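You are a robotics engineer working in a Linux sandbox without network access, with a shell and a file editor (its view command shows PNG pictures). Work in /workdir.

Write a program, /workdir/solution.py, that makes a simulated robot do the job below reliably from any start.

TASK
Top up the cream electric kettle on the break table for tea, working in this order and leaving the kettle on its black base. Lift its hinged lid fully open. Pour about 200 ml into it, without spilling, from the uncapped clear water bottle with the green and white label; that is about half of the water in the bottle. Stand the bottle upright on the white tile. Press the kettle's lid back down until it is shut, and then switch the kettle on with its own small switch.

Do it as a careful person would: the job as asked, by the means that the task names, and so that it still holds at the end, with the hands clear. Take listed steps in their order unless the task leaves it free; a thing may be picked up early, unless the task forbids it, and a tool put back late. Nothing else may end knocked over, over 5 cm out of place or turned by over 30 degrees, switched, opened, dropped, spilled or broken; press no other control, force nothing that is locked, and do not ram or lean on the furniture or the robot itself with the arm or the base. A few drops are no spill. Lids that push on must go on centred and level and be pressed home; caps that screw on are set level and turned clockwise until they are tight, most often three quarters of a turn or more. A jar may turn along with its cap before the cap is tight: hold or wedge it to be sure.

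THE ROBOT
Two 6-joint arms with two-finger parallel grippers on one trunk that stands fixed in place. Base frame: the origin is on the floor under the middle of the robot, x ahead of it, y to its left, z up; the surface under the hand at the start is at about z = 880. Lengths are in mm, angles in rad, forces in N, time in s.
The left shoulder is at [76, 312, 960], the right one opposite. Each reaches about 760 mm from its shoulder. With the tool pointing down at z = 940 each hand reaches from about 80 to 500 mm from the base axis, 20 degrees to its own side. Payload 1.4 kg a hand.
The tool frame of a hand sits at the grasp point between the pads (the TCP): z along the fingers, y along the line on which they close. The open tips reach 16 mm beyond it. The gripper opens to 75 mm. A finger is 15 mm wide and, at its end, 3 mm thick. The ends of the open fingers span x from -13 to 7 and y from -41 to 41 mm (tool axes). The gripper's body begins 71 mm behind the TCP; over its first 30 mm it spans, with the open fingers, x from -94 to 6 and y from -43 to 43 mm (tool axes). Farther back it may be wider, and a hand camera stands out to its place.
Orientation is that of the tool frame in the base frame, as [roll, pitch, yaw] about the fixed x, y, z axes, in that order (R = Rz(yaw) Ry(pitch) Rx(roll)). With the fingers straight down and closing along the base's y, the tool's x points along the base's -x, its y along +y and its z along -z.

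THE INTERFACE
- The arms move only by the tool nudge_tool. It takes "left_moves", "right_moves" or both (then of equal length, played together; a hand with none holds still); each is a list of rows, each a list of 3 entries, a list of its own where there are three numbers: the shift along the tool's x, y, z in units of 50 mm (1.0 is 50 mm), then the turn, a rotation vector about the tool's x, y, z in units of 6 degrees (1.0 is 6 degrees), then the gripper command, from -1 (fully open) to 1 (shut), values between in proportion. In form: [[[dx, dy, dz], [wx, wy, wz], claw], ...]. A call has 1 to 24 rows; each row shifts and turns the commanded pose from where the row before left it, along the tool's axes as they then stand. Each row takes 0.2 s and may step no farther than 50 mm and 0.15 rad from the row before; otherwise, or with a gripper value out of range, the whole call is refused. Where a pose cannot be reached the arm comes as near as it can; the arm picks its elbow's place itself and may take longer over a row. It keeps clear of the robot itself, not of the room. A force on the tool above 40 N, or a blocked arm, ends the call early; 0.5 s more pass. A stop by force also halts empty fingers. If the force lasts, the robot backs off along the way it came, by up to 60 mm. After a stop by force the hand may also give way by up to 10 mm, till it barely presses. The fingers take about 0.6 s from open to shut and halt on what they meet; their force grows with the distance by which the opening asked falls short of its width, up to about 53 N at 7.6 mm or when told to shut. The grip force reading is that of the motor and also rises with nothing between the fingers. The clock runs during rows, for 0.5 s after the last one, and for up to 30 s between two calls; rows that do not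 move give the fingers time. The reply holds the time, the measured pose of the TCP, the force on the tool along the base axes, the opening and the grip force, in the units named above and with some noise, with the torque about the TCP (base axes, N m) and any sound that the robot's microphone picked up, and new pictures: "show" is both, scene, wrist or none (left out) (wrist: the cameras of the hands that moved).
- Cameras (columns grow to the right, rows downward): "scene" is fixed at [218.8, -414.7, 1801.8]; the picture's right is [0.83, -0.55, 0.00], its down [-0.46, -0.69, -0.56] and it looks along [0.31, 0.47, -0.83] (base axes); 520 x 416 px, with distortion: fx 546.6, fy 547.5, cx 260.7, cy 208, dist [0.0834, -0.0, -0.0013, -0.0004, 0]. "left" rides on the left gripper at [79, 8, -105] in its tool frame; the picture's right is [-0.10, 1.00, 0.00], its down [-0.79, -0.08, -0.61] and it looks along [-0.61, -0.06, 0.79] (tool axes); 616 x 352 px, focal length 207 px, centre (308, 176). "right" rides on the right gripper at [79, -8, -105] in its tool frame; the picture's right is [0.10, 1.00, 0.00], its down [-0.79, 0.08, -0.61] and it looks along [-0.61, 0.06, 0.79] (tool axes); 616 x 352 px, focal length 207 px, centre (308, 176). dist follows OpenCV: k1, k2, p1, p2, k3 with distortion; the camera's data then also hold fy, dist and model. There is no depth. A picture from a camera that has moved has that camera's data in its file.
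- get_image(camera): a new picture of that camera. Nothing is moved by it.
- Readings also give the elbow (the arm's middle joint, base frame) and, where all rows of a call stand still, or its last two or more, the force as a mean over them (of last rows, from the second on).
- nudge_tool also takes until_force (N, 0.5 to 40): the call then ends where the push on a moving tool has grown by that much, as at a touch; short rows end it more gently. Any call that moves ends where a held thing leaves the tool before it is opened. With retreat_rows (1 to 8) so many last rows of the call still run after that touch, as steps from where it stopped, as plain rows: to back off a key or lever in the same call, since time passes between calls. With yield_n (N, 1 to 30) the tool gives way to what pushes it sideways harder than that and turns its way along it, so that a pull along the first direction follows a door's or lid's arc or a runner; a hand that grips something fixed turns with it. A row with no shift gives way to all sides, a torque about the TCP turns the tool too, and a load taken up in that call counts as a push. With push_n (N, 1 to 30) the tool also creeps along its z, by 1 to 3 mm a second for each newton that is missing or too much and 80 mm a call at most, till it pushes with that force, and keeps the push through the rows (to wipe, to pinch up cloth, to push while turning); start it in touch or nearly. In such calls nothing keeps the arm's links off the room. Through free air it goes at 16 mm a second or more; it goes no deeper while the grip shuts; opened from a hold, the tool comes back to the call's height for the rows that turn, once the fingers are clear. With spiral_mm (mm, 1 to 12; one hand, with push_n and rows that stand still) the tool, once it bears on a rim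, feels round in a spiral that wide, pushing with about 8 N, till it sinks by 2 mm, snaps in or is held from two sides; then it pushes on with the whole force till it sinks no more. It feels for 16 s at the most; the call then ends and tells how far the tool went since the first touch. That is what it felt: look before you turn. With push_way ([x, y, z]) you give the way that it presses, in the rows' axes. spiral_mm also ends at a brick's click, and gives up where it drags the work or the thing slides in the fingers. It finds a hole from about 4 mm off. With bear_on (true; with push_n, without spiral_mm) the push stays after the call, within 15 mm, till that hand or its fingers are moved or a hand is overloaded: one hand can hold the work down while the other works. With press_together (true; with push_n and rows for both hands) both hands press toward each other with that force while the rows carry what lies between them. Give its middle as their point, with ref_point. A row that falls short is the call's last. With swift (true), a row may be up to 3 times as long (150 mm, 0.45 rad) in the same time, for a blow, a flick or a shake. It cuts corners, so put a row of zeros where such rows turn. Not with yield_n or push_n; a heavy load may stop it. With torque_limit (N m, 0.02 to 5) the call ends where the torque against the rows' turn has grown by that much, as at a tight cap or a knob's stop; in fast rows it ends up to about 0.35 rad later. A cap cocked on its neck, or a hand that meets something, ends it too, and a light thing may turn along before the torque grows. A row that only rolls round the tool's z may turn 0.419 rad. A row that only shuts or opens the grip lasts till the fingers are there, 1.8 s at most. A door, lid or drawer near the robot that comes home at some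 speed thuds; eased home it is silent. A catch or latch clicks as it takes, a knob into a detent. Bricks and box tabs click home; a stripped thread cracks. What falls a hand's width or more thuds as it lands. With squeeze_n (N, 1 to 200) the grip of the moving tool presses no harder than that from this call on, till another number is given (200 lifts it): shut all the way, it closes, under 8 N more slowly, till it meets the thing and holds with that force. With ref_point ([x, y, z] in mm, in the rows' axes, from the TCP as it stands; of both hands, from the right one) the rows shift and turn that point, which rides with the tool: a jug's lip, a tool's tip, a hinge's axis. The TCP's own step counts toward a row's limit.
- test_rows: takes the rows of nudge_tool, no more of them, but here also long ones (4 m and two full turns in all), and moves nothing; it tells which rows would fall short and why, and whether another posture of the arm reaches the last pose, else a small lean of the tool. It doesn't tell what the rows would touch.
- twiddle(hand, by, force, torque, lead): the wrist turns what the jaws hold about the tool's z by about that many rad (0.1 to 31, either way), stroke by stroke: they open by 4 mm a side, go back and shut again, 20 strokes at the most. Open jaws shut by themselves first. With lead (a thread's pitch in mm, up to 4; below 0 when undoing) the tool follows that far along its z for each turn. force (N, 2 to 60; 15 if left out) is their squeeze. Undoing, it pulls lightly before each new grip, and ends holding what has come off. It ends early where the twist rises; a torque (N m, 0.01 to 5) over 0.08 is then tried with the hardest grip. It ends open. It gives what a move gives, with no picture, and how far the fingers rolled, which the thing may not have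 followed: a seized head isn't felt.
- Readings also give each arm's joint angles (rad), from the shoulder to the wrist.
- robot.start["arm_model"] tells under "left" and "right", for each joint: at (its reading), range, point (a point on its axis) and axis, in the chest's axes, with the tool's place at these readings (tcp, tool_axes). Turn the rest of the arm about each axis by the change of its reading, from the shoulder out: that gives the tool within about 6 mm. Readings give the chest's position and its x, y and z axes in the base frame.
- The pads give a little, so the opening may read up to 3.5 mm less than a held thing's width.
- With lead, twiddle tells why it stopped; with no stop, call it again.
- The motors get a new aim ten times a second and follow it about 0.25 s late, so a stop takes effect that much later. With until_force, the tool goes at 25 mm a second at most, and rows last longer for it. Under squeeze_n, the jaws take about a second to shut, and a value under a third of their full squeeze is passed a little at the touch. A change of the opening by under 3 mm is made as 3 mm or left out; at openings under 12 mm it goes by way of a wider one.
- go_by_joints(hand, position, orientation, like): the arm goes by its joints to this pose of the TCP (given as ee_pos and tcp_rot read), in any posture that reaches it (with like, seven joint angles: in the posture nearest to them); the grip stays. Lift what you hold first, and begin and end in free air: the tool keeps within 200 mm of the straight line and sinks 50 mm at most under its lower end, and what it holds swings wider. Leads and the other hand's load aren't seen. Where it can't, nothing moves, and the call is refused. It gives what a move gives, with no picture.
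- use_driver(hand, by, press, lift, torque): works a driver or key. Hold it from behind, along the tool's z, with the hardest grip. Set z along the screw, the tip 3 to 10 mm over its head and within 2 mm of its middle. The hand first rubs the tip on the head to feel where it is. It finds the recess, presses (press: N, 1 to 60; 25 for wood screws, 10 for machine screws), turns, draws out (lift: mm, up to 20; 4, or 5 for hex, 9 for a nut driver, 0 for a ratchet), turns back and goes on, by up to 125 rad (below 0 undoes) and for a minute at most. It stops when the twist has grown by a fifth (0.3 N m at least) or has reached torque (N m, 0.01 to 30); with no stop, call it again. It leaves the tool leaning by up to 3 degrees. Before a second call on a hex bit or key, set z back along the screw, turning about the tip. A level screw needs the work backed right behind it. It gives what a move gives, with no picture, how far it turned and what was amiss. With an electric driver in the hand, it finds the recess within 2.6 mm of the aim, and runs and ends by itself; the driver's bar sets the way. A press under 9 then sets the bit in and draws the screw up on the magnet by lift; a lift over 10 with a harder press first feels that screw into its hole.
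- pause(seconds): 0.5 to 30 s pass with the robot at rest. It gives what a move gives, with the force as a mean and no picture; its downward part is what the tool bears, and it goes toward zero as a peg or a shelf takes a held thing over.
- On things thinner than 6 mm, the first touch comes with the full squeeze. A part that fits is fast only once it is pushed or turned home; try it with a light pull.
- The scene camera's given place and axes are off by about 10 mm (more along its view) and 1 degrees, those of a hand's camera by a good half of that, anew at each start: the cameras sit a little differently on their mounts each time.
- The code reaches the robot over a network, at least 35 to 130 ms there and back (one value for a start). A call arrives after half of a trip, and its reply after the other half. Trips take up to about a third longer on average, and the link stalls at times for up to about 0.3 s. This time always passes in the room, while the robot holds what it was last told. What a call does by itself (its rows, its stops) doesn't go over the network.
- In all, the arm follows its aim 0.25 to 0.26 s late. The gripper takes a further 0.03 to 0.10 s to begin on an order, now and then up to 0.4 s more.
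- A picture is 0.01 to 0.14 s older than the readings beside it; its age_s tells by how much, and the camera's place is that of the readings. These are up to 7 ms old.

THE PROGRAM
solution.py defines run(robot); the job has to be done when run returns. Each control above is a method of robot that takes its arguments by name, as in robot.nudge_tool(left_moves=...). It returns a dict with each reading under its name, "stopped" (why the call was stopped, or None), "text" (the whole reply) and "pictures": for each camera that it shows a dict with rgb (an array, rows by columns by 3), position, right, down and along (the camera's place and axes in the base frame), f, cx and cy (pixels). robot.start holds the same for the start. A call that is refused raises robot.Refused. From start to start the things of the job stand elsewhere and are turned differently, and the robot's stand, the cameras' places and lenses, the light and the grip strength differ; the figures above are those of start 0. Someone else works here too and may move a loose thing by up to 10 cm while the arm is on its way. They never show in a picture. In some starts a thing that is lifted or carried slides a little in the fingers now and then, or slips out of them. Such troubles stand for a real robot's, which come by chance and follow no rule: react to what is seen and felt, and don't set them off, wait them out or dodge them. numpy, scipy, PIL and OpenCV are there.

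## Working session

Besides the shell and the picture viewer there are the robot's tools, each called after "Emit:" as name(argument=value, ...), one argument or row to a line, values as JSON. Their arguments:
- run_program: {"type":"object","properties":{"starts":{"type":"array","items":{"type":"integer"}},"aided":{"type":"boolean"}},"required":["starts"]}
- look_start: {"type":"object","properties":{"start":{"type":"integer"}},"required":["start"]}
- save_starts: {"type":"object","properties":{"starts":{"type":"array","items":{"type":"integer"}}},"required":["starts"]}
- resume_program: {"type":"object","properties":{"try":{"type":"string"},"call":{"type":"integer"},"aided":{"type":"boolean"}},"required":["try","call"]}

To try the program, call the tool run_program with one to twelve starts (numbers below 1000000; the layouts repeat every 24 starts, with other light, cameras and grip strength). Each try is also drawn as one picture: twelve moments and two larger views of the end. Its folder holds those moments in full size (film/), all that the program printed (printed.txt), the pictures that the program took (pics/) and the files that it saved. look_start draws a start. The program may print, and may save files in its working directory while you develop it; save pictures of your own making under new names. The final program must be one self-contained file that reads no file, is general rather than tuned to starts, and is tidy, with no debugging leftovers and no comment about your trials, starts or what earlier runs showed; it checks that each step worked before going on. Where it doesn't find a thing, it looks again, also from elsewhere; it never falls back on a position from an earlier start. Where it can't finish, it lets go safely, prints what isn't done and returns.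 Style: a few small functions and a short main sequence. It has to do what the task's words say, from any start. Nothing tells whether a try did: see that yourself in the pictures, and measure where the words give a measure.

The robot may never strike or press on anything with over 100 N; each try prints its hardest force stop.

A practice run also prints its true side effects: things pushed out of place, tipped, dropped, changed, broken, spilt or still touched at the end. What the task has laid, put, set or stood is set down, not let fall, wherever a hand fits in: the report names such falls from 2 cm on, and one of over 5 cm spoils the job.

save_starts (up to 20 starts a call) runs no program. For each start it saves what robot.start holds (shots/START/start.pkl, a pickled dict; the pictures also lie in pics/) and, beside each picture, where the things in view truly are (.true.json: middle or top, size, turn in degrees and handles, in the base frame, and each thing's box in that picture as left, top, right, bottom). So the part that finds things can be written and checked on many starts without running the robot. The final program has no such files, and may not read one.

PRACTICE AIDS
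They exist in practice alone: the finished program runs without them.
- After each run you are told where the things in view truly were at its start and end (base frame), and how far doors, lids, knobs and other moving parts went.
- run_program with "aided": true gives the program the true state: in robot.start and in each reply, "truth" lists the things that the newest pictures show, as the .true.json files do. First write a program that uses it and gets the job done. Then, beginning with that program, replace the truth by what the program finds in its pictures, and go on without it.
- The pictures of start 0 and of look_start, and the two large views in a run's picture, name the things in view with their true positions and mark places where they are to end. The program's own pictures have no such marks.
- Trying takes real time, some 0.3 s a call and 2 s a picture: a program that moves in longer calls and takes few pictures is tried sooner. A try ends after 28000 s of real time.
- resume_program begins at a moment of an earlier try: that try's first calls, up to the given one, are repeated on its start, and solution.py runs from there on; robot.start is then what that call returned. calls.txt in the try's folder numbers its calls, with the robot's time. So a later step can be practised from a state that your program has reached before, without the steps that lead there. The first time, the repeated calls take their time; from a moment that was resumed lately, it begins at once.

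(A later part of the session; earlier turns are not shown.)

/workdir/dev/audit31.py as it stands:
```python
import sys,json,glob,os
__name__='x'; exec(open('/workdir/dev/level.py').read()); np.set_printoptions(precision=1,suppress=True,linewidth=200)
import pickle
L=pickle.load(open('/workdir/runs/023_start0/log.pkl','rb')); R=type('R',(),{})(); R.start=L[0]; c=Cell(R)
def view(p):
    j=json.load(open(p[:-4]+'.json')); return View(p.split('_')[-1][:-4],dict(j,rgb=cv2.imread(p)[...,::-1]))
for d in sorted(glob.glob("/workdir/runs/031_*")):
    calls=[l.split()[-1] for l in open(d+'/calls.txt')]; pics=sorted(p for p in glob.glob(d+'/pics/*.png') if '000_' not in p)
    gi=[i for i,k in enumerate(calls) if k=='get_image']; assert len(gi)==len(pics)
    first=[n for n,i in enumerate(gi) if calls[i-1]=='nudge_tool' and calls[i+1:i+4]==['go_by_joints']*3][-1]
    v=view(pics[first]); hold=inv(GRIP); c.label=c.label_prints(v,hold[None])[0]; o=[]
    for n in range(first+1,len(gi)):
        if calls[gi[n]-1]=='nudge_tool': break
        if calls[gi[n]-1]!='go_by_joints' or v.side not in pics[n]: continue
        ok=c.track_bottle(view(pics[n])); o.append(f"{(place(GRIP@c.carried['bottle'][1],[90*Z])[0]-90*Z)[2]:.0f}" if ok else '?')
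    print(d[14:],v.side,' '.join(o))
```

```bash
cd /workdir && for d in runs/0{18,19,2?,3?}_start*; do [ -f $d/dbg.txt ] || continue; echo -n "${d#runs/}: "; grep -a " weigh \|== take_bottle\|tip_bottle asked\|set_grip [56][0-9]\|TROUBLE" $d/dbg.txt | awk '/ weigh /{printf "%s ",$3} /set_grip/{printf "|G "} /asked/{printf "(t%s) ",$4} /TROUBLE/{printf "! "}'; echo; done
```

```text
018_start10: |G 415 (t84.6) 304 (t88.7) 230 
018_start12: |G 413 (t84.7) 308 (t89.1) 225 
018_start13: |G 419 (t84.5) 284 (t87.5) 221 
018_start3: |G 413 (t84.8) 297 (t88.6) 209 
018_start5: |G 417 (t84.6) 323 (t89.4) 205 
018_start9: |G 423 (t84.3) 299 (t87.8) 210 
020_start25: |G 420 (t84.4) 296 (t87.9) 219 
020_start31: ! ! ! ! 
020_start32: |G 422 (t84.3) 301 (t87.9) 213 
020_start44: |G 425 (t84.2) 311 (t88.1) 232 
020_start46: |G 413 (t84.7) 304 (t88.9) 221 
020_start7: ! ! ! ! 
021_start55: |G 417 (t84.6) 297 (t88.2) 217 ! ! ! ! 
021_start7: |G 418 (t84.5) 285 ! |G 290 (t86.8) 242 (t88.0) 225 ! ! ! ! 
022_start14: ! |G 425 (t84.2) 333 (t89.1) 234 ! 
022_start17: ! |G 415 ! |G 378 (t84.7) 298 (t88.5) 248 (t90.0) 182 ! 
022_start21: ! |G 405 ! |G ! ! |G 413 (t85.1) 287 (t88.9) 211 ! 
022_start7: ! |G 420 (t84.4) 311 (t88.6) 213 ! ! ! ! ! ! 
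023_start0: |G 416 (t84.6) 328 (t89.7) 210 
023_start16: |G 418 (t84.5) 320 (t89.2) 217 
023_start19: |G 422 (t84.3) 302 (t88.0) 236 
023_start21: |G ! |G 401 (t85.3) 283 (t89.1) 211 
023_start23: |G 416 (t84.6) 296 (t88.2) 217 
023_start79: |G 429 (t84.0) 297 (t87.1) 230 ! 
028_start123456: |G 419 (t84.5) 337 ! |G ! |G 338 (t85.4) 294 (t88.8) 220 
028_start20023: |G 419 (t84.5) 315 (t88.9) 209 ! 
028_start2408: |G 420 (t84.4) 313 (t88.7) 214 
029_start123456: |G 420 (t84.4) 308 ! |G ! |G 308 (t86.6) 262 ! |G 278 (t87.6) 245 ! |G 239 (t87.4) 235 ! |G 239 (t87.1) 226 
029_start20023: |G 413 (t84.8) 298 ! |G 304 (t87.0) 245 ! |G 233 (t86.8) 231 ! |G 238 (t86.8) 234 ! |G 240 (t86.8) 235 ! |G 239 (t86.8) 237 ! |G 237 (t86.8) 234 ! 
029_start21: |G 418 (t84.5) 301 ! |G 291 (t86.2) 242 ! |G 236 (t86.6) 233 ! |G 235 (t86.6) 225 
030_start123456: |G 412 (t84.8) 299 ! |G 309 (t87.7) 238 ! |G 230 (t87.8) 228 ! |G 235 (t88.1) 222 
030_start20023: |G 430 (t83.9) 318 ! |G 304 (t86.1) 265 ! |G 272 (t87.1) 224 ! 
033_start32: |G 425 ! |G 435 (t84.1) 313 (t88.1) 217 
033_start4801: |G 421 ! |G 426 (t84.3) 316 (t88.7) 223 
033_start70010: |G 407 ! |G ! |G 431 (t84.8) 285 (t88.4) 220 
```

```bash
cd /workdir && cmp final.py solution.py && md5sum solution.py && awk 'length>120' solution.py | wc -l && grep -n "dbg\|truth\|open(\|pickle" solution.py; python3 -m pyflakes solution.py 2>&1 | head -3; python3 - <<'EOF'
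import os,random
used={int(d.split('start')[1]) for d in os.listdir('runs') if 'start' in d}
random.seed(34)
for batch in ([1,2,3,8,7,5,6,9,10,12,15,17],[0,4,11,13,14,16,18,19,20,21,22,23]):
    s=[24*random.randrange(50,41000)+l for l in batch]; assert not used&set(s); print(s)
EOF
```

```text
1a06fb11a4528352b6bdf2600e68e3aa  solution.py
0
python3.13: No module named pyflakes
[833137, 562826, 922491, 44720, 361879, 48245, 613134, 574809, 102754, 668220, 482799, 537761]
[149880, 919828, 806003, 244717, 152966, 432520, 547098, 961579, 3524, 244917, 825142, 137111]
```

Emit:
run_program(
  starts=[833137,562826,922491,44720,361879,48245,613134,574809,102754,668220,482799,537761],
)

```text
start 833137: the program ran to its end; ended at 420 s after 321 calls; force stops 0; side effects: none; picture: runs/034_start833137/film.png
truly, at the start (base frame, mm): kettle lid middle [771.0, -205.0, 1095.0], turned to -0.0 degrees (shut 0.0, open 82.0); water bottle middle [456.0, -51.0, 986.0], turned -117.0 degrees; kettle middle [770.0, -233.0, 994.0], turned -90.0 degrees; white wall tile middle [461.0, -257.0, 884.0], turned -107.0 degrees; kettle switch middle [673.0, -258.0, 918.0], turned to 0.0 degrees (shut 0.0, open 14.0); enamel mug middle [490.0, 130.0, 920.0], turned -180.0 degrees; microwave door middle [378.0, -594.0, 1021.0], turned to 0.0 degrees (shut 0.0, open 100.0); ham sandwich middle [650.0, 480.0, 898.0]; paper cup middle [670.0, 50.0, 936.0], turned -180.0 degrees
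truly, at the end (base frame, mm): kettle lid middle [773.0, -210.0, 1095.0], turned to -0.0 degrees (shut 0.0, open 82.0); water bottle middle [460.0, -264.0, 994.0], turned -123.0 degrees; kettle middle [770.0, -238.0, 994.0], turned -94.0 degrees; white wall tile middle [461.0, -257.0, 884.0], turned -107.0 degrees; kettle switch middle [673.0, -254.0, 909.0], turned to 14.0 degrees (shut 0.0, open 14.0); enamel mug middle [490.0, 130.0, 920.0], turned -180.0 degrees; enamel mug middle [490.0, 270.0, 920.0], turned -120.0 degrees; teaspoon middle [500.0, 420.0, 887.0], turned -170.0 degrees
truly, parts that move: kettle lid turns from 0 (shut) to 82 (open) degrees: -0 at the start, -0 to 82 on the way, -0 at the end; kettle switch turns from 0 (shut) to 14 (open) degrees: 0 at the start, 0 to 14 on the way, 14 at the end; microwave door turns from 0 (shut) to 100 (open) degrees: 0 at the start, 0 to 0 on the way, 0 at the end; radio tuning knob turns from 0 (shut) to 270 (open) degrees: 0 at the start, 0 to 0 on the way, 0 at the end; radio volume knob turns from 0 (shut) to 270 (open) degrees: 0 at the start, 0 to 0 on the way, 0 at the end
Done: about 205 ml poured, the lid is shut and the kettle is on.

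start 562826: the program ran to its end; ended at 376 s after 308 calls; force stops 0; side effects: none; picture: runs/034_start562826/film.png
truly, at the start (base frame, mm): kettle lid middle [771.0, -205.0, 1095.0], turned to -0.0 degrees (shut 0.0, open 82.0); water bottle middle [623.0, -99.0, 986.0], turned -51.0 degrees; kettle middle [770.0, -233.0, 994.0], turned -90.0 degrees; white wall tile middle [456.0, -112.0, 884.0], turned -39.0 degrees; kettle switch middle [673.0, -258.0, 918.0], turned to 0.0 degrees (shut 0.0, open 14.0); enamel mug middle [490.0, 270.0, 920.0], turned -120.0 degrees; teaspoon middle [500.0, 420.0, 887.0], turned -170.0 degrees; enamel mug middle [490.0, 130.0, 920.0], turned -180.0 degrees; microwave door middle [378.0, -594.0, 1021.0], turned to 0.0 degrees (shut 0.0, open 100.0); dish towel middle [663.0, 347.0, 881.0], its own corners [[593.0, 451.0, 881.0], [587.0, 254.0, 881.0], [725.0, 246.0, 881.0], [732.0, 443.0, 881.0]], 100% lying open; ham sandwich middle [650.0, 480.0, 898.0]; paper cup middle [670.0, 50.0, 936.0], turned -180.0 degrees
truly, at the end (base frame, mm): kettle lid middle [772.0, -206.0, 1095.0], turned to -0.0 degrees (shut 0.0, open 82.0); water bottle middle [455.0, -114.0, 994.0], turned -63.0 degrees; kettle middle [772.0, -234.0, 994.0], turned -90.0 degrees; white wall tile middle [456.0, -112.0, 884.0], turned -39.0 degrees; kettle switch middle [676.0, -257.0, 909.0], turned to 14.0 degrees (shut 0.0, open 14.0); enamel mug middle [490.0, 130.0, 920.0], turned -180.0 degrees; enamel mug middle [490.0, 270.0, 920.0], turned -120.0 degrees; teaspoon middle [500.0, 420.0, 887.0], turned -170.0 degrees
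truly, parts that move: kettle lid turns from 0 (shut) to 82 (open) degrees: -0 at the start, -0 to 82 on the way, -0 at the end; kettle switch turns from 0 (shut) to 14 (open) degrees: 0 at the start, 0 to 14 on the way, 14 at the end; microwave door turns from 0 (shut) to 100 (open) degrees: 0 at the start, 0 to 0 on the way, 0 at the end; radio tuning knob turns from 0 (shut) to 270 (open) degrees: 0 at the start, 0 to 0 on the way, 0 at the end; radio volume knob turns from 0 (shut) to 270 (open) degrees: 0 at the start, 0 to 0 on the way, 0 at the end
Done: about 198 ml poured, the lid is shut and the kettle is on.

start 922491: the program ran to its end; ended at 418 s after 312 calls; force stops 0; side effects: none; picture: runs/034_start922491/film.png
truly, at the start (base frame, mm): kettle lid middle [771.0, -205.0, 1095.0], turned to -0.0 degrees (shut 0.0, open 82.0); water bottle middle [646.0, -54.0, 986.0], turned -36.0 degrees; kettle middle [770.0, -233.0, 994.0], turned -90.0 degrees; white wall tile middle [489.0, -120.0, 884.0], turned 138.0 degrees; kettle switch middle [673.0, -258.0, 918.0], turned to 0.0 degrees (shut 0.0, open 14.0); enamel mug middle [490.0, 270.0, 920.0], turned -120.0 degrees; teaspoon middle [500.0, 420.0, 887.0], turned -170.0 degrees; enamel mug middle [490.0, 130.0, 920.0], turned -180.0 degrees; microwave door middle [378.0, -594.0, 1021.0], turned to 0.0 degrees (shut 0.0, open 100.0); dish towel middle [663.0, 347.0, 881.0], its own corners [[593.0, 451.0, 881.0], [587.0, 254.0, 881.0], [725.0, 246.0, 881.0], [732.0, 443.0, 881.0]], 100% lying open; ham sandwich middle [650.0, 480.0, 898.0]; paper cup middle [670.0, 50.0, 936.0], turned -180.0 degrees
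truly, at the end (base frame, mm): kettle lid middle [771.0, -206.0, 1095.0], turned to -0.0 degrees (shut 0.0, open 82.0); water bottle middle [490.0, -124.0, 994.0], turned -81.0 degrees; kettle middle [770.0, -234.0, 994.0], turned -91.0 degrees; white wall tile middle [489.0, -120.0, 884.0], turned 138.0 degrees; kettle switch middle [674.0, -257.0, 908.0], turned to 14.0 degrees (shut 0.0, open 14.0); enamel mug middle [490.0, 130.0, 920.0], turned -180.0 degrees; enamel mug middle [490.0, 270.0, 920.0], turned -120.0 degrees; teaspoon middle [500.0, 420.0, 887.0], turned -170.0 degrees
truly, parts that move: kettle lid turns from 0 (shut) to 82 (open) degrees: -0 at the start, -0 to 82 on the way, -0 at the end; kettle switch turns from 0 (shut) to 14 (open) degrees: 0 at the start, 0 to 14 on the way, 14 at the end; microwave door turns from 0 (shut) to 100 (open) degrees: 0 at the start, 0 to 0 on the way, 0 at the end; radio tuning knob turns from 0 (shut) to 270 (open) degrees: 0 at the start, 0 to 0 on the way, 0 at the end; radio volume knob turns from 0 (shut) to 270 (open) degrees: 0 at the start, 0 to 0 on the way, 0 at the end
Done: about 191 ml poured, the lid is shut and the kettle is on.

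start 44720: the program ran to its end; ended at 392 s after 314 calls; force stops 0; side effects: none; picture: runs/034_start44720/film.png
truly, at the start (base frame, mm): kettle lid middle [771.0, -205.0, 1095.0], turned to -0.0 degrees (shut 0.0, open 82.0); water bottle middle [581.0, -63.0, 986.0], turned -71.0 degrees; kettle middle [770.0, -233.0, 994.0], turned -90.0 degrees; white wall tile middle [443.0, -101.0, 884.0], turned 72.0 degrees; kettle switch middle [673.0, -258.0, 918.0], turned to 0.0 degrees (shut 0.0, open 14.0); enamel mug middle [490.0, 270.0, 920.0], turned -120.0 degrees; enamel mug middle [490.0, 130.0, 920.0], turned -180.0 degrees; microwave door middle [378.0, -594.0, 1021.0], turned to 0.0 degrees (shut 0.0, open 100.0); dish towel middle [663.0, 347.0, 881.0], its own corners [[593.0, 451.0, 881.0], [587.0, 254.0, 881.0], [725.0, 246.0, 881.0], [732.0, 443.0, 881.0]], 100% lying open; ham sandwich middle [650.0, 480.0, 898.0]; paper cup middle [670.0, 50.0, 936.0], turned -180.0 degrees
truly, at the end (base frame, mm): kettle lid middle [771.0, -206.0, 1095.0], turned to -0.0 degrees (shut 0.0, open 82.0); water bottle middle [444.0, -104.0, 994.0], turned -87.0 degrees; kettle middle [770.0, -234.0, 994.0], turned -90.0 degrees; white wall tile middle [443.0, -101.0, 884.0], turned 72.0 degrees; kettle switch middle [675.0, -257.0, 908.0], turned to 14.0 degrees (shut 0.0, open 14.0); enamel mug middle [490.0, 130.0, 920.0], turned -180.0 degrees; enamel mug middle [490.0, 270.0, 920.0], turned -120.0 degrees; teaspoon middle [500.0, 420.0, 887.0], turned -170.0 degrees
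truly, parts that move: kettle lid turns from 0 (shut) to 82 (open) degrees: -0 at the start, -0 to 82 on the way, -0 at the end; kettle switch turns from 0 (shut) to 14 (open) degrees: 0 at the start, 0 to 14 on the way, 14 at the end; microwave door turns from 0 (shut) to 100 (open) degrees: 0 at the start, 0 to 0 on the way, 0 at the end; radio tuning knob turns from 0 (shut) to 270 (open) degrees: 0 at the start, 0 to 0 on the way, 0 at the end; radio volume knob turns from 0 (shut) to 270 (open) degrees: 0 at the start, 0 to 0 on the way, 0 at the end
Done: about 203 ml poured, the lid is shut and the kettle is on.

start 361879: the program ran to its end; ended at 455 s after 326 calls; force stops 0; side effects: none; picture: runs/034_start361879/film.png
truly, at the start (base frame, mm): kettle lid middle [721.0, 45.0, 1095.0], turned to -0.0 degrees (shut 0.0, open 82.0); water bottle middle [554.0, 143.0, 986.0], turned 84.0 degrees; kettle middle [720.0, 17.0, 994.0], turned -90.0 degrees; white wall tile middle [412.0, 42.0, 884.0], turned 166.0 degrees; kettle switch middle [623.0, -8.0, 918.0], turned to 0.0 degrees (shut 0.0, open 14.0); microwave power dial middle [300.0, -574.0, 1074.0], turned to 180.0 degrees (shut 0.0, open 180.0); microwave door middle [328.0, -344.0, 1021.0], turned to 0.0 degrees (shut 0.0, open 100.0); microwave timer dial middle [300.0, -574.0, 977.0], turned to 0.0 degrees (shut 0.0, open 300.0); enamel mug middle [440.0, 520.0, 920.0], turned -120.0 degrees; enamel mug middle [440.0, 380.0, 920.0], turned -180.0 degrees; teaspoon middle [450.0, 670.0, 887.0], turned -170.0 degrees; microwave turntable middle [494.0, -353.0, 928.0], turned to 0.0 degrees (shut 0.0, open 90.0); dish towel middle [613.0, 597.0, 881.0], its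 own corners [[543.0, 701.0, 881.0], [537.0, 504.0, 881.0], [675.0, 496.0, 881.0], [682.0, 693.0, 881.0]], 100% lying open; paper cup middle [620.0, 300.0, 936.0], turned -180.0 degrees
truly, at the end (base frame, mm): kettle lid middle [721.0, 40.0, 1095.0], turned to -0.0 degrees (shut 0.0, open 82.0); water bottle middle [410.0, 43.0, 994.0], turned 90.0 degrees; kettle middle [719.0, 12.0, 994.0], turned -93.0 degrees; white wall tile middle [412.0, 42.0, 884.0], turned 166.0 degrees; kettle switch middle [623.0, -7.0, 909.0], turned to 14.0 degrees (shut 0.0, open 14.0); microwave door middle [328.0, -344.0, 1021.0], turned to 0.0 degrees (shut 0.0, open 100.0); microwave turntable middle [494.0, -353.0, 928.0], turned to 0.0 degrees (shut 0.0, open 90.0); enamel mug middle [440.0, 380.0, 920.0], turned -180.0 degrees
truly, parts that move: kettle lid turns from 0 (shut) to 82 (open) degrees: -0 at the start, -0 to 82 on the way, -0 at the end; kettle switch turns from 0 (shut) to 14 (open) degrees: 0 at the start, 0 to 14 on the way, 14 at the end; microwave power dial turns from 0 (shut) to 180 (open) degrees: 180 at the start, 180 to 180 on the way, 180 at the end; microwave door turns from 0 (shut) to 100 (open) degrees: 0 at the start, 0 to 0 on the way, 0 at the end; microwave timer dial turns from 0 (shut) to 300 (open) degrees: 0 at the start, 0 to 0 on the way, 0 at the end; microwave turntable turns from 0 (shut) to 90 (open) degrees: 0 at the start, 0 to 0 on the way, 0 at the end; radio tuning knob turns from 0 (shut) to 270 (open) degrees: 0 at the start, 0 to 0 on the way, 0 at the end; radio volume knob turns from 0 (shut) to 270 (open) degrees: 0 at the start, 0 to 0 on the way, 0 at the end
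Done: about 190 ml poured, the lid is shut and the kettle is on.

start 48245: the program ran to its end; ended at 467 s after 382 calls; force stops 0; side effects: none; picture: runs/034_start48245/film.png
truly, at the start (base frame, mm): kettle lid middle [721.0, -155.0, 1095.0], turned to -0.0 degrees (shut 0.0, open 82.0); water bottle middle [429.0, 54.0, 986.0], turned -151.0 degrees; kettle middle [720.0, -183.0, 994.0], turned -90.0 degrees; white wall tile middle [383.0, -143.0, 884.0], turned 95.0 degrees; kettle switch middle [623.0, -208.0, 918.0], turned to 0.0 degrees (shut 0.0, open 14.0); teaspoon middle [450.0, 470.0, 887.0], turned -170.0 degrees; enamel mug middle [440.0, 320.0, 920.0], turned -120.0 degrees; microwave door middle [328.0, -544.0, 1021.0], turned to 0.0 degrees (shut 0.0, open 100.0); kettle base middle [720.0, -152.0, 891.0], turned -90.0 degrees; microwave cord middle [785.0, -380.0, 909.0]; enamel mug middle [440.0, 180.0, 920.0], turned -180.0 degrees; microwave plug middle [878.0, -330.0, 1050.0], turned -90.0 degrees; ham sandwich middle [600.0, 530.0, 898.0]; dish towel middle [613.0, 397.0, 881.0], its own corners [[543.0, 501.0, 881.0], [537.0, 304.0, 881.0], [675.0, 296.0, 881.0], [682.0, 493.0, 881.0]], 100% lying open; kettle cord middle [849.0, -94.0, 919.0]; paper cup middle [620.0, 100.0, 936.0], turned -180.0 degrees
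truly, at the end (base frame, mm): kettle lid middle [722.0, -157.0, 1095.0], turned to -0.0 degrees (shut 0.0, open 82.0); water bottle middle [384.0, -150.0, 994.0], turned -169.0 degrees; kettle middle [721.0, -185.0, 994.0], turned -91.0 degrees; white wall tile middle [383.0, -143.0, 884.0], turned 95.0 degrees; kettle switch middle [625.0, -206.0, 909.0], turned to 14.0 degrees (shut 0.0, open 14.0); enamel mug middle [440.0, 180.0, 920.0], turned -180.0 degrees; enamel mug middle [440.0, 320.0, 920.0], turned -120.0 degrees; microwave door middle [328.0, -544.0, 1021.0], turned to 0.0 degrees (shut 0.0, open 100.0); paper cup middle [620.0, 100.0, 936.0], turned -180.0 degrees; teaspoon middle [450.0, 470.0, 887.0], turned -170.0 degrees
truly, parts that move: kettle lid turns from 0 (shut) to 82 (open) degrees: -0 at the start, -0 to 82 on the way, -0 at the end; kettle switch turns from 0 (shut) to 14 (open) degrees: 0 at the start, 0 to 14 on the way, 14 at the end; microwave door turns from 0 (shut) to 100 (open) degrees: 0 at the start, 0 to 0 on the way, 0 at the end; radio tuning knob turns from 0 (shut) to 270 (open) degrees: 0 at the start, 0 to 0 on the way, 0 at the end; radio volume knob turns from 0 (shut) to 270 (open) degrees: 0 at the start, 0 to 0 on the way, 0 at the end
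Done: about 200 ml poured, the lid is shut and the kettle is on.

start 613134: the program ran to its end; ended at 387 s after 309 calls; force stops 0; side effects: none; picture: runs/034_start613134/film.png
truly, at the start (base frame, mm): kettle lid middle [721.0, -155.0, 1095.0], turned to -0.0 degrees (shut 0.0, open 82.0); water bottle middle [564.0, -112.0, 986.0], turned 53.0 degrees; kettle middle [720.0, -183.0, 994.0], turned -90.0 degrees; white wall tile middle [426.0, -196.0, 884.0], turned 99.0 degrees; kettle switch middle [623.0, -208.0, 918.0], turned to 0.0 degrees (shut 0.0, open 14.0); enamel mug middle [440.0, 320.0, 920.0], turned -120.0 degrees; enamel mug middle [440.0, 180.0, 920.0], turned -180.0 degrees; teaspoon middle [450.0, 470.0, 887.0], turned -170.0 degrees; microwave door middle [328.0, -544.0, 1021.0], turned to 0.0 degrees (shut 0.0, open 100.0); kettle base middle [720.0, -152.0, 891.0], turned -90.0 degrees; microwave cord middle [785.0, -380.0, 909.0]; dish towel middle [613.0, 397.0, 881.0], its own corners [[543.0, 501.0, 881.0], [537.0, 304.0, 881.0], [675.0, 296.0, 881.0], [682.0, 493.0, 881.0]], 100% lying open; microwave plug middle [878.0, -330.0, 1050.0], turned -90.0 degrees; paper cup middle [620.0, 100.0, 936.0], turned -180.0 degrees; ham sandwich middle [600.0, 530.0, 898.0]; kettle cord middle [849.0, -94.0, 919.0]
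truly, at the end (base frame, mm): kettle lid middle [722.0, -155.0, 1095.0], turned to -0.0 degrees (shut 0.0, open 82.0); water bottle middle [426.0, -202.0, 994.0], turned 48.0 degrees; kettle middle [720.0, -183.0, 994.0], turned -92.0 degrees; white wall tile middle [426.0, -196.0, 884.0], turned 99.0 degrees; kettle switch middle [624.0, -203.0, 909.0], turned to 14.0 degrees (shut 0.0, open 14.0); enamel mug middle [440.0, 180.0, 920.0], turned -180.0 degrees; enamel mug middle [440.0, 320.0, 920.0], turned -120.0 degrees; microwave door middle [328.0, -544.0, 1021.0], turned to 0.0 degrees (shut 0.0, open 100.0); paper cup middle [620.0, 100.0, 936.0], turned -180.0 degrees; teaspoon middle [450.0, 470.0, 887.0], turned -170.0 degrees
truly, parts that move: kettle lid turns from 0 (shut) to 82 (open) degrees: -0 at the start, -0 to 82 on the way, -0 at the end; kettle switch turns from 0 (shut) to 14 (open) degrees: 0 at the start, 0 to 14 on the way, 14 at the end; microwave door turns from 0 (shut) to 100 (open) degrees: 0 at the start, 0 to 0 on the way, 0 at the end; radio tuning knob turns from 0 (shut) to 270 (open) degrees: 0 at the start, 0 to 0 on the way, 0 at the end; radio volume knob turns from 0 (shut) to 270 (open) degrees: 0 at the start, 0 to 0 on the way, 0 at the end
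Done: about 193 ml poured, the lid is shut and the kettle is on.

start 574809: the program ran to its end; ended at 466 s after 363 calls; force stops 0; side effects: none; picture: runs/034_start574809/film.png
truly, at the start (base frame, mm): kettle lid middle [721.0, -255.0, 1095.0], turned to -0.0 degrees (shut 0.0, open 82.0); water bottle middle [461.0, -18.0, 986.0], turned -83.0 degrees; kettle middle [720.0, -283.0, 994.0], turned -90.0 degrees; white wall tile middle [399.0, -158.0, 884.0], turned 39.0 degrees; kettle switch middle [623.0, -308.0, 918.0], turned to 0.0 degrees (shut 0.0, open 14.0); teaspoon middle [450.0, 370.0, 887.0], turned -170.0 degrees; kettle base middle [720.0, -252.0, 891.0], turned -90.0 degrees; enamel mug middle [440.0, 220.0, 920.0], turned -120.0 degrees; paper cup middle [620.0, 0.0, 936.0], turned -180.0 degrees; microwave cord middle [785.0, -480.0, 909.0]; microwave door middle [328.0, -644.0, 1021.0], turned to 0.0 degrees (shut 0.0, open 100.0); ham sandwich middle [600.0, 430.0, 898.0]; kettle cord middle [849.0, -194.0, 919.0]; microwave plug middle [878.0, -430.0, 1050.0], turned -90.0 degrees; enamel mug middle [440.0, 80.0, 920.0], turned -180.0 degrees; kettle plug middle [878.0, -160.0, 1050.0], turned -90.0 degrees
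truly, at the end (base frame, mm): kettle lid middle [721.0, -256.0, 1095.0], turned to -0.0 degrees (shut 0.0, open 82.0); water bottle middle [400.0, -161.0, 994.0], turned -153.0 degrees; kettle middle [721.0, -284.0, 994.0], turned -90.0 degrees; white wall tile middle [399.0, -158.0, 884.0], turned 39.0 degrees; kettle switch middle [625.0, -307.0, 908.0], turned to 14.0 degrees (shut 0.0, open 14.0); enamel mug middle [440.0, 220.0, 920.0], turned -120.0 degrees; enamel mug middle [440.0, 80.0, 920.0], turned -180.0 degrees; teaspoon middle [450.0, 370.0, 887.0], turned -170.0 degrees
truly, parts that move: kettle lid turns from 0 (shut) to 82 (open) degrees: -0 at the start, -0 to 82 on the way, -0 at the end; kettle switch turns from 0 (shut) to 14 (open) degrees: 0 at the start, 0 to 14 on the way, 14 at the end; microwave door turns from 0 (shut) to 100 (open) degrees: 0 at the start, 0 to 0 on the way, 0 at the end; radio tuning knob turns from 0 (shut) to 270 (open) degrees: 0 at the start, 0 to 0 on the way, 0 at the end; radio volume knob turns from 0 (shut) to 270 (open) degrees: 0 at the start, 0 to 0 on the way, 0 at the end
Beginning the step anew, as the bottle has slipped.
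Done: about 202 ml poured, the lid is shut and the kettle is on.

start 102754: the program ran to its end; ended at 411 s after 310 calls; force stops 0; side effects: none; picture: runs/034_start102754/film.png
truly, at the start (base frame, mm): kettle lid middle [721.0, -155.0, 1095.0], turned to -0.0 degrees (shut 0.0, open 82.0); water bottle middle [567.0, 1.0, 986.0], turned -67.0 degrees; kettle middle [720.0, -183.0, 994.0], turned -90.0 degrees; white wall tile middle [522.0, -161.0, 884.0], turned -113.0 degrees; kettle switch middle [623.0, -208.0, 918.0], turned to 0.0 degrees (shut 0.0, open 14.0); teaspoon middle [450.0, 470.0, 887.0], turned -170.0 degrees; enamel mug middle [440.0, 320.0, 920.0], turned -120.0 degrees; microwave door middle [328.0, -544.0, 1021.0], turned to 0.0 degrees (shut 0.0, open 100.0); kettle base middle [720.0, -152.0, 891.0], turned -90.0 degrees; microwave cord middle [785.0, -380.0, 909.0]; enamel mug middle [440.0, 180.0, 920.0], turned -180.0 degrees; microwave plug middle [878.0, -330.0, 1050.0], turned -90.0 degrees; ham sandwich middle [600.0, 530.0, 898.0]; dish towel middle [613.0, 397.0, 881.0], its own corners [[543.0, 501.0, 881.0], [537.0, 304.0, 881.0], [675.0, 296.0, 881.0], [682.0, 493.0, 881.0]], 100% lying open; kettle cord middle [849.0, -94.0, 919.0]; paper cup middle [620.0, 100.0, 936.0], turned -180.0 degrees
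truly, at the end (base frame, mm): kettle lid middle [721.0, -156.0, 1095.0], turned to -0.0 degrees (shut 0.0, open 82.0); water bottle middle [519.0, -166.0, 994.0], turned -96.0 degrees; kettle middle [721.0, -184.0, 994.0], turned -90.0 degrees; white wall tile middle [522.0, -161.0, 884.0], turned -113.0 degrees; kettle switch middle [625.0, -207.0, 908.0], turned to 14.0 degrees (shut 0.0, open 14.0); enamel mug middle [440.0, 180.0, 920.0], turned -180.0 degrees; enamel mug middle [440.0, 320.0, 920.0], turned -120.0 degrees; microwave door middle [328.0, -544.0, 1021.0], turned to 0.0 degrees (shut 0.0, open 100.0); paper cup middle [620.0, 100.0, 936.0], turned -180.0 degrees
truly, parts that move: kettle lid turns from 0 (shut) to 82 (open) degrees: -0 at the start, -0 to 82 on the way, -0 at the end; kettle switch turns from 0 (shut) to 14 (open) degrees: 0 at the start, 0 to 14 on the way, 14 at the end; microwave door turns from 0 (shut) to 100 (open) degrees: 0 at the start, 0 to 0 on the way, 0 at the end; radio tuning knob turns from 0 (shut) to 270 (open) degrees: 0 at the start, 0 to 0 on the way, 0 at the end; radio volume knob turns from 0 (shut) to 270 (open) degrees: 0 at the start, 0 to 0 on the way, 0 at the end
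Done: about 214 ml poured, the lid is shut and the kettle is on.

start 668220: the program ran to its end; ended at 392 s after 315 calls; force stops 0; side effects: none; picture: runs/034_start668220/film.png
truly, at the start (base frame, mm): kettle lid middle [721.0, -155.0, 1095.0], turned to -0.0 degrees (shut 0.0, open 82.0); water bottle middle [582.0, 1.0, 986.0], turned -70.0 degrees; kettle middle [720.0, -183.0, 994.0], turned -90.0 degrees; white wall tile middle [512.0, -184.0, 884.0], turned -173.0 degrees; kettle switch middle [623.0, -208.0, 918.0], turned to 0.0 degrees (shut 0.0, open 14.0); enamel mug middle [440.0, 320.0, 920.0], turned -120.0 degrees; enamel mug middle [440.0, 180.0, 920.0], turned -180.0 degrees; teaspoon middle [450.0, 470.0, 887.0], turned -170.0 degrees; microwave door middle [328.0, -544.0, 1021.0], turned to 0.0 degrees (shut 0.0, open 100.0); kettle base middle [720.0, -152.0, 891.0], turned -90.0 degrees; microwave cord middle [785.0, -380.0, 909.0]; dish towel middle [613.0, 397.0, 881.0], its own corners [[543.0, 501.0, 881.0], [537.0, 304.0, 881.0], [675.0, 296.0, 881.0], [682.0, 493.0, 881.0]], 100% lying open; paper cup middle [620.0, 100.0, 936.0], turned -180.0 degrees; microwave plug middle [878.0, -330.0, 1050.0], turned -90.0 degrees; ham sandwich middle [600.0, 530.0, 898.0]; kettle cord middle [849.0, -94.0, 919.0]
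truly, at the end (base frame, mm): kettle lid middle [721.0, -156.0, 1095.0], turned to -0.0 degrees (shut 0.0, open 82.0); water bottle middle [520.0, -184.0, 994.0], turned -149.0 degrees; kettle middle [720.0, -184.0, 994.0], turned -90.0 degrees; white wall tile middle [512.0, -184.0, 884.0], turned -173.0 degrees; kettle switch middle [624.0, -207.0, 909.0], turned to 14.0 degrees (shut 0.0, open 14.0); enamel mug middle [440.0, 180.0, 920.0], turned -180.0 degrees; enamel mug middle [440.0, 320.0, 920.0], turned -120.0 degrees; microwave door middle [328.0, -544.0, 1021.0], turned to 0.0 degrees (shut 0.0, open 100.0); paper cup middle [620.0, 100.0, 936.0], turned -180.0 degrees; teaspoon middle [450.0, 470.0, 887.0], turned -170.0 degrees
truly, parts that move: kettle lid turns from 0 (shut) to 82 (open) degrees: -0 at the start, -0 to 82 on the way, -0 at the end; kettle switch turns from 0 (shut) to 14 (open) degrees: 0 at the start, 0 to 14 on the way, 14 at the end; microwave door turns from 0 (shut) to 100 (open) degrees: 0 at the start, 0 to 0 on the way, 0 at the end; radio tuning knob turns from 0 (shut) to 270 (open) degrees: 0 at the start, 0 to 0 on the way, 0 at the end; radio volume knob turns from 0 (shut) to 270 (open) degrees: 0 at the start, 0 to 0 on the way, 0 at the end
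Done: about 192 ml poured, the lid is shut and the kettle is on.

start 482799: the program ran to its end; ended at 389 s after 309 calls; force stops 0; side effects: none; picture: runs/034_start482799/film.png
truly, at the start (base frame, mm): kettle lid middle [721.0, -155.0, 1095.0], turned to -0.0 degrees (shut 0.0, open 82.0); water bottle middle [572.0, -112.0, 986.0], turned -140.0 degrees; kettle middle [720.0, -183.0, 994.0], turned -90.0 degrees; white wall tile middle [365.0, -183.0, 884.0], turned 127.0 degrees; kettle switch middle [623.0, -208.0, 918.0], turned to 0.0 degrees (shut 0.0, open 14.0); teaspoon middle [450.0, 470.0, 887.0], turned -170.0 degrees; enamel mug middle [440.0, 320.0, 920.0], turned -120.0 degrees; microwave door middle [328.0, -544.0, 1021.0], turned to 0.0 degrees (shut 0.0, open 100.0); kettle base middle [720.0, -152.0, 891.0], turned -90.0 degrees; microwave cord middle [785.0, -380.0, 909.0]; enamel mug middle [440.0, 180.0, 920.0], turned -180.0 degrees; microwave plug middle [878.0, -330.0, 1050.0], turned -90.0 degrees; ham sandwich middle [600.0, 530.0, 898.0]; dish towel middle [613.0, 397.0, 881.0], its own corners [[543.0, 501.0, 881.0], [537.0, 304.0, 881.0], [675.0, 296.0, 881.0], [682.0, 493.0, 881.0]], 100% lying open; kettle cord middle [849.0, -94.0, 919.0]; paper cup middle [620.0, 100.0, 936.0], turned -180.0 degrees
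truly, at the end (base frame, mm): kettle lid middle [721.0, -160.0, 1095.0], turned to -0.0 degrees (shut 0.0, open 82.0); water bottle middle [366.0, -187.0, 994.0], turned -142.0 degrees; kettle middle [719.0, -188.0, 994.0], turned -93.0 degrees; white wall tile middle [365.0, -183.0, 884.0], turned 127.0 degrees; kettle switch middle [622.0, -205.0, 909.0], turned to 14.0 degrees (shut 0.0, open 14.0); enamel mug middle [440.0, 180.0, 920.0], turned -180.0 degrees; enamel mug middle [440.0, 320.0, 920.0], turned -120.0 degrees; microwave door middle [328.0, -544.0, 1021.0], turned to 0.0 degrees (shut 0.0, open 100.0); paper cup middle [620.0, 100.0, 936.0], turned -180.0 degrees
truly, parts that move: kettle lid turns from 0 (shut) to 82 (open) degrees: -0 at the start, -0 to 82 on the way, -0 at the end; kettle switch turns from 0 (shut) to 14 (open) degrees: 0 at the start, 0 to 14 on the way, 14 at the end; microwave door turns from 0 (shut) to 100 (open) degrees: 0 at the start, 0 to 0 on the way, 0 at the end; radio tuning knob turns from 0 (shut) to 270 (open) degrees: 0 at the start, 0 to 0 on the way, 0 at the end; radio volume knob turns from 0 (shut) to 270 (open) degrees: 0 at the start, 0 to 0 on the way, 0 at the end
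Done: about 197 ml poured, the lid is shut and the kettle is on.

start 537761: the program ran to its end; ended at 380 s after 303 calls; force stops 0; side effects: none; picture: runs/034_start537761/film.png
truly, at the start (base frame, mm): kettle lid middle [721.0, -205.0, 1095.0], turned to -0.0 degrees (shut 0.0, open 82.0); water bottle middle [559.0, -134.0, 986.0], turned 65.0 degrees; kettle middle [720.0, -233.0, 994.0], turned -90.0 degrees; white wall tile middle [447.0, -28.0, 884.0], turned -73.0 degrees; kettle switch middle [623.0, -258.0, 918.0], turned to 0.0 degrees (shut 0.0, open 14.0); teaspoon middle [450.0, 420.0, 887.0], turned -170.0 degrees; kettle base middle [720.0, -202.0, 891.0], turned -90.0 degrees; enamel mug middle [440.0, 270.0, 920.0], turned -120.0 degrees; microwave door middle [328.0, -594.0, 1021.0], turned to 0.0 degrees (shut 0.0, open 100.0); microwave cord middle [785.0, -430.0, 909.0]; paper cup middle [620.0, 50.0, 936.0], turned -180.0 degrees; ham sandwich middle [600.0, 480.0, 898.0]; microwave plug middle [878.0, -380.0, 1050.0], turned -90.0 degrees; enamel mug middle [440.0, 130.0, 920.0], turned -180.0 degrees; dish towel middle [613.0, 347.0, 881.0], its own corners [[543.0, 451.0, 881.0], [537.0, 254.0, 881.0], [675.0, 246.0, 881.0], [682.0, 443.0, 881.0]], 100% lying open
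truly, at the end (base frame, mm): kettle lid middle [722.0, -205.0, 1095.0], turned to -0.0 degrees (shut 0.0, open 82.0); water bottle middle [448.0, -28.0, 994.0], turned 83.0 degrees; kettle middle [721.0, -233.0, 994.0], turned -90.0 degrees; white wall tile middle [447.0, -28.0, 884.0], turned -73.0 degrees; kettle switch middle [625.0, -256.0, 909.0], turned to 14.0 degrees (shut 0.0, open 14.0); enamel mug middle [440.0, 130.0, 920.0], turned -180.0 degrees; enamel mug middle [440.0, 270.0, 920.0], turned -120.0 degrees; teaspoon middle [450.0, 420.0, 887.0], turned -170.0 degrees; paper cup middle [620.0, 50.0, 936.0], turned -180.0 degrees
truly, parts that move: kettle lid turns from 0 (shut) to 82 (open) degrees: -0 at the start, -0 to 82 on the way, -0 at the end; kettle switch turns from 0 (shut) to 14 (open) degrees: 0 at the start, 0 to 14 on the way, 14 at the end; microwave door turns from 0 (shut) to 100 (open) degrees: 0 at the start, 0 to 0 on the way, 0 at the end; radio tuning knob turns from 0 (shut) to 270 (open) degrees: 0 at the start, 0 to 0 on the way, 0 at the end; radio volume knob turns from 0 (shut) to 270 (open) degrees: 0 at the start, 0 to 0 on the way, 0 at the end
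Done: about 200 ml poured, the lid is shut and the kettle is on.
```

```bash
cd /workdir && cmp final.py solution.py && md5sum solution.py && ls runs | tail -14 && for d in runs/034_start*; do echo == $d $(wc -l < $d/calls.txt) $(cat $d/printed.txt | tr '\n' ' '); awk '{k=substr($NF,1,2); if(k=="nu")k="n"; else if(k=="go")k="J"; else if(k=="ge")k="I"; else if(k=="pa")k="P"; printf "%s",k} END{print ""}' $d/calls.txt | tr -cd 'P\n'; done; sed 's#031_#034_#' dev/audit31.py > dev/audit34.py && python3 dev/audit34.py
```

```text
1a06fb11a4528352b6bdf2600e68e3aa  solution.py
033_start4801
033_start70010
034_start102754
034_start361879
034_start44720
034_start48245
034_start482799
034_start537761
034_start562826
034_start574809
034_start613134
034_start668220
034_start833137
034_start922491
== runs/034_start102754 310 Done: about 214 ml poured, the lid is shut and the kettle is on.
PP
== runs/034_start361879 326 Done: about 190 ml poured, the lid is shut and the kettle is on.
PP
== runs/034_start44720 314 Done: about 203 ml poured, the lid is shut and the kettle is on.
PP
== runs/034_start48245 382 Done: about 200 ml poured, the lid is shut and the kettle is on.
PPP
== runs/034_start482799 309 Done: about 197 ml poured, the lid is shut and the kettle is on.
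PP
== runs/034_start537761 303 Done: about 200 ml poured, the lid is shut and the kettle is on.
PP
== runs/034_start562826 308 Done: about 198 ml poured, the lid is shut and the kettle is on.
PP
== runs/034_start574809 363 Beginning the step anew, as the bottle has slipped. Done: about 202 ml poured, the lid is shut and the kettle is on.
PPP
== runs/034_start613134 309 Done: about 193 ml poured, the lid is shut and the kettle is on.
PP
== runs/034_start668220 315 Done: about 192 ml poured, the lid is shut and the kettle is on.
PP
== runs/034_start833137 321 Done: about 205 ml poured, the lid is shut and the kettle is on.
PP
== runs/034_start922491 312 Done: about 191 ml poured, the lid is shut and the kettle is on.
PP
034_start102754 right 0 0 0 0 0 0 0 0 0
034_start361879 left 0 0 0 0 0 0 0 0 0
034_start44720 right 0 0 0 0 0 1 1 1 1
034_start48245 right 0 0 0 0 0 -7 -7 -14 -14 -14 -14 -14
034_start482799 right 0 0 0 0 0 0 0 0 0
034_start537761 right 0 0 0 0 1 1 1 1 -2
034_start562826 right 0 0 0 0 0 0 0 0 0
034_start574809 right 0 0 0 0 0 0 0 -5 -5
034_start613134 right 0 0 -1 0 0 -1 0 0 -1
034_start668220 right 3 1 1 1 1 3 1 1 1
034_start833137 right 0 0 0 0 0 0 0 0 0
034_start922491 right 0 0 0 -4 -4 -4 -4 -4 -4
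```

View /workdir/runs/034_start574809/film.png

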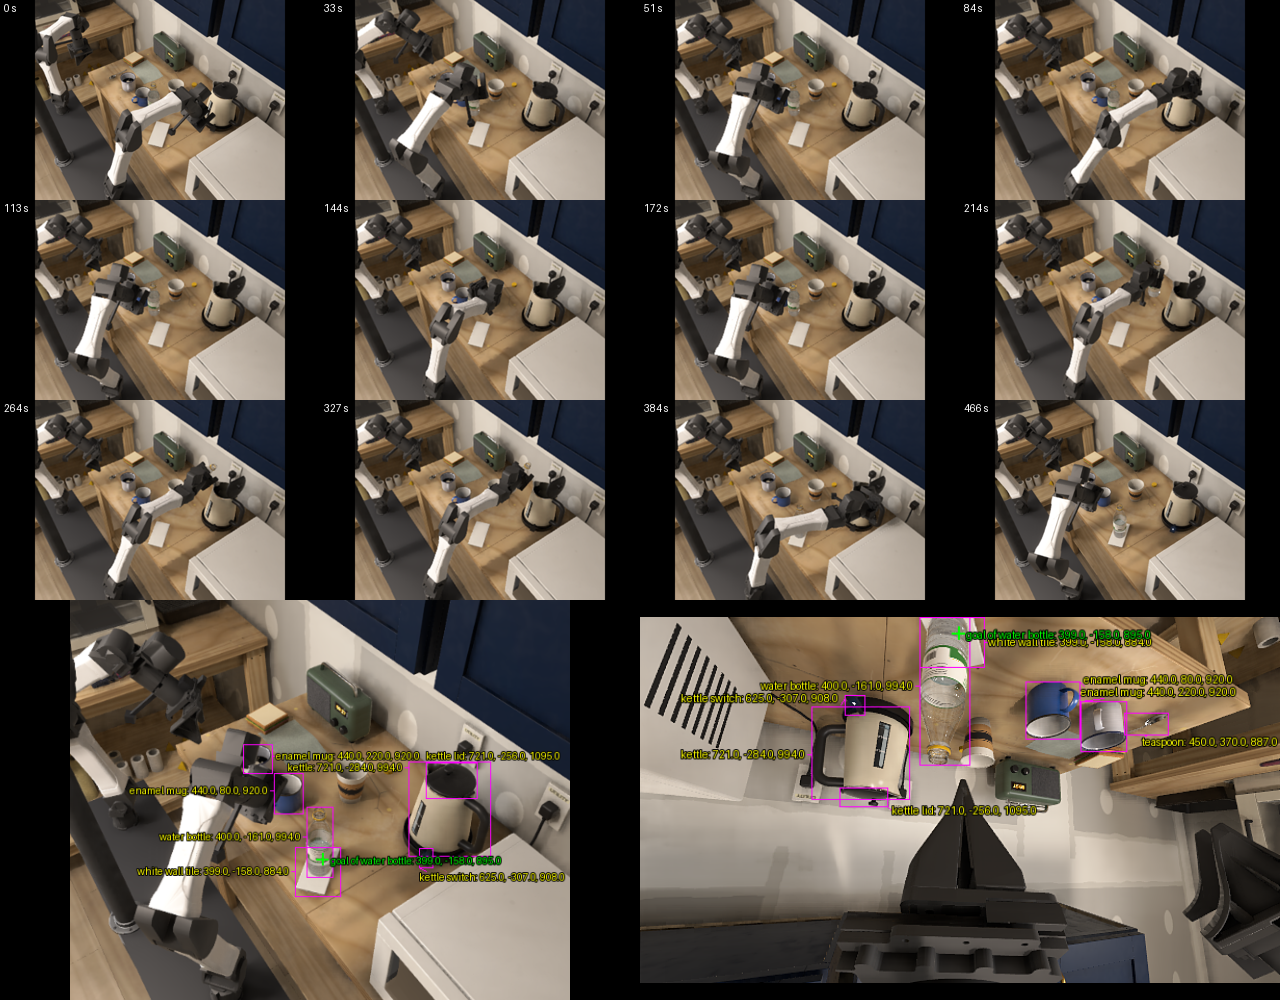

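```bash
cd /workdir && python3 - <<'EOF'
import cv2,numpy as np,glob
d='runs/034_start574809'
rows=[l.split() for l in open(d+'/calls.txt')]; calls=[r[-1] for r in rows]
pics=sorted(p for p in glob.glob(d+'/pics/*.png') if '000_' not in p); gi=[i for i,k in enumerate(calls) if k=='get_image']
p=calls.index('pause'); n=max(n for n,i in enumerate(gi) if i<p)
sel=[(pics[k],rows[gi[k]][1]) for k in (n-2,n-1,n,n+2)]; print(sel); print(''.join(c[0] if c!='go_by_joints' else 'J' for c in calls[p-12:p+15]))
im=[cv2.imread(s[0]) for s in sel]; cv2.imwrite('dev/slip34.png',np.vstack([np.hstack(im[:2]),np.hstack(im[2:])]))
EOF
```

```text
[('runs/034_start574809/pics/094_right.png', '136.5'), ('runs/034_start574809/pics/100_right.png', '141.3'), ('runs/034_start574809/pics/101_left.png', '141.4'), ('runs/034_start574809/pics/121_right.png', '168.1')]
nnnngJJJJJggpJnnJnJJnnJnJnJ
```

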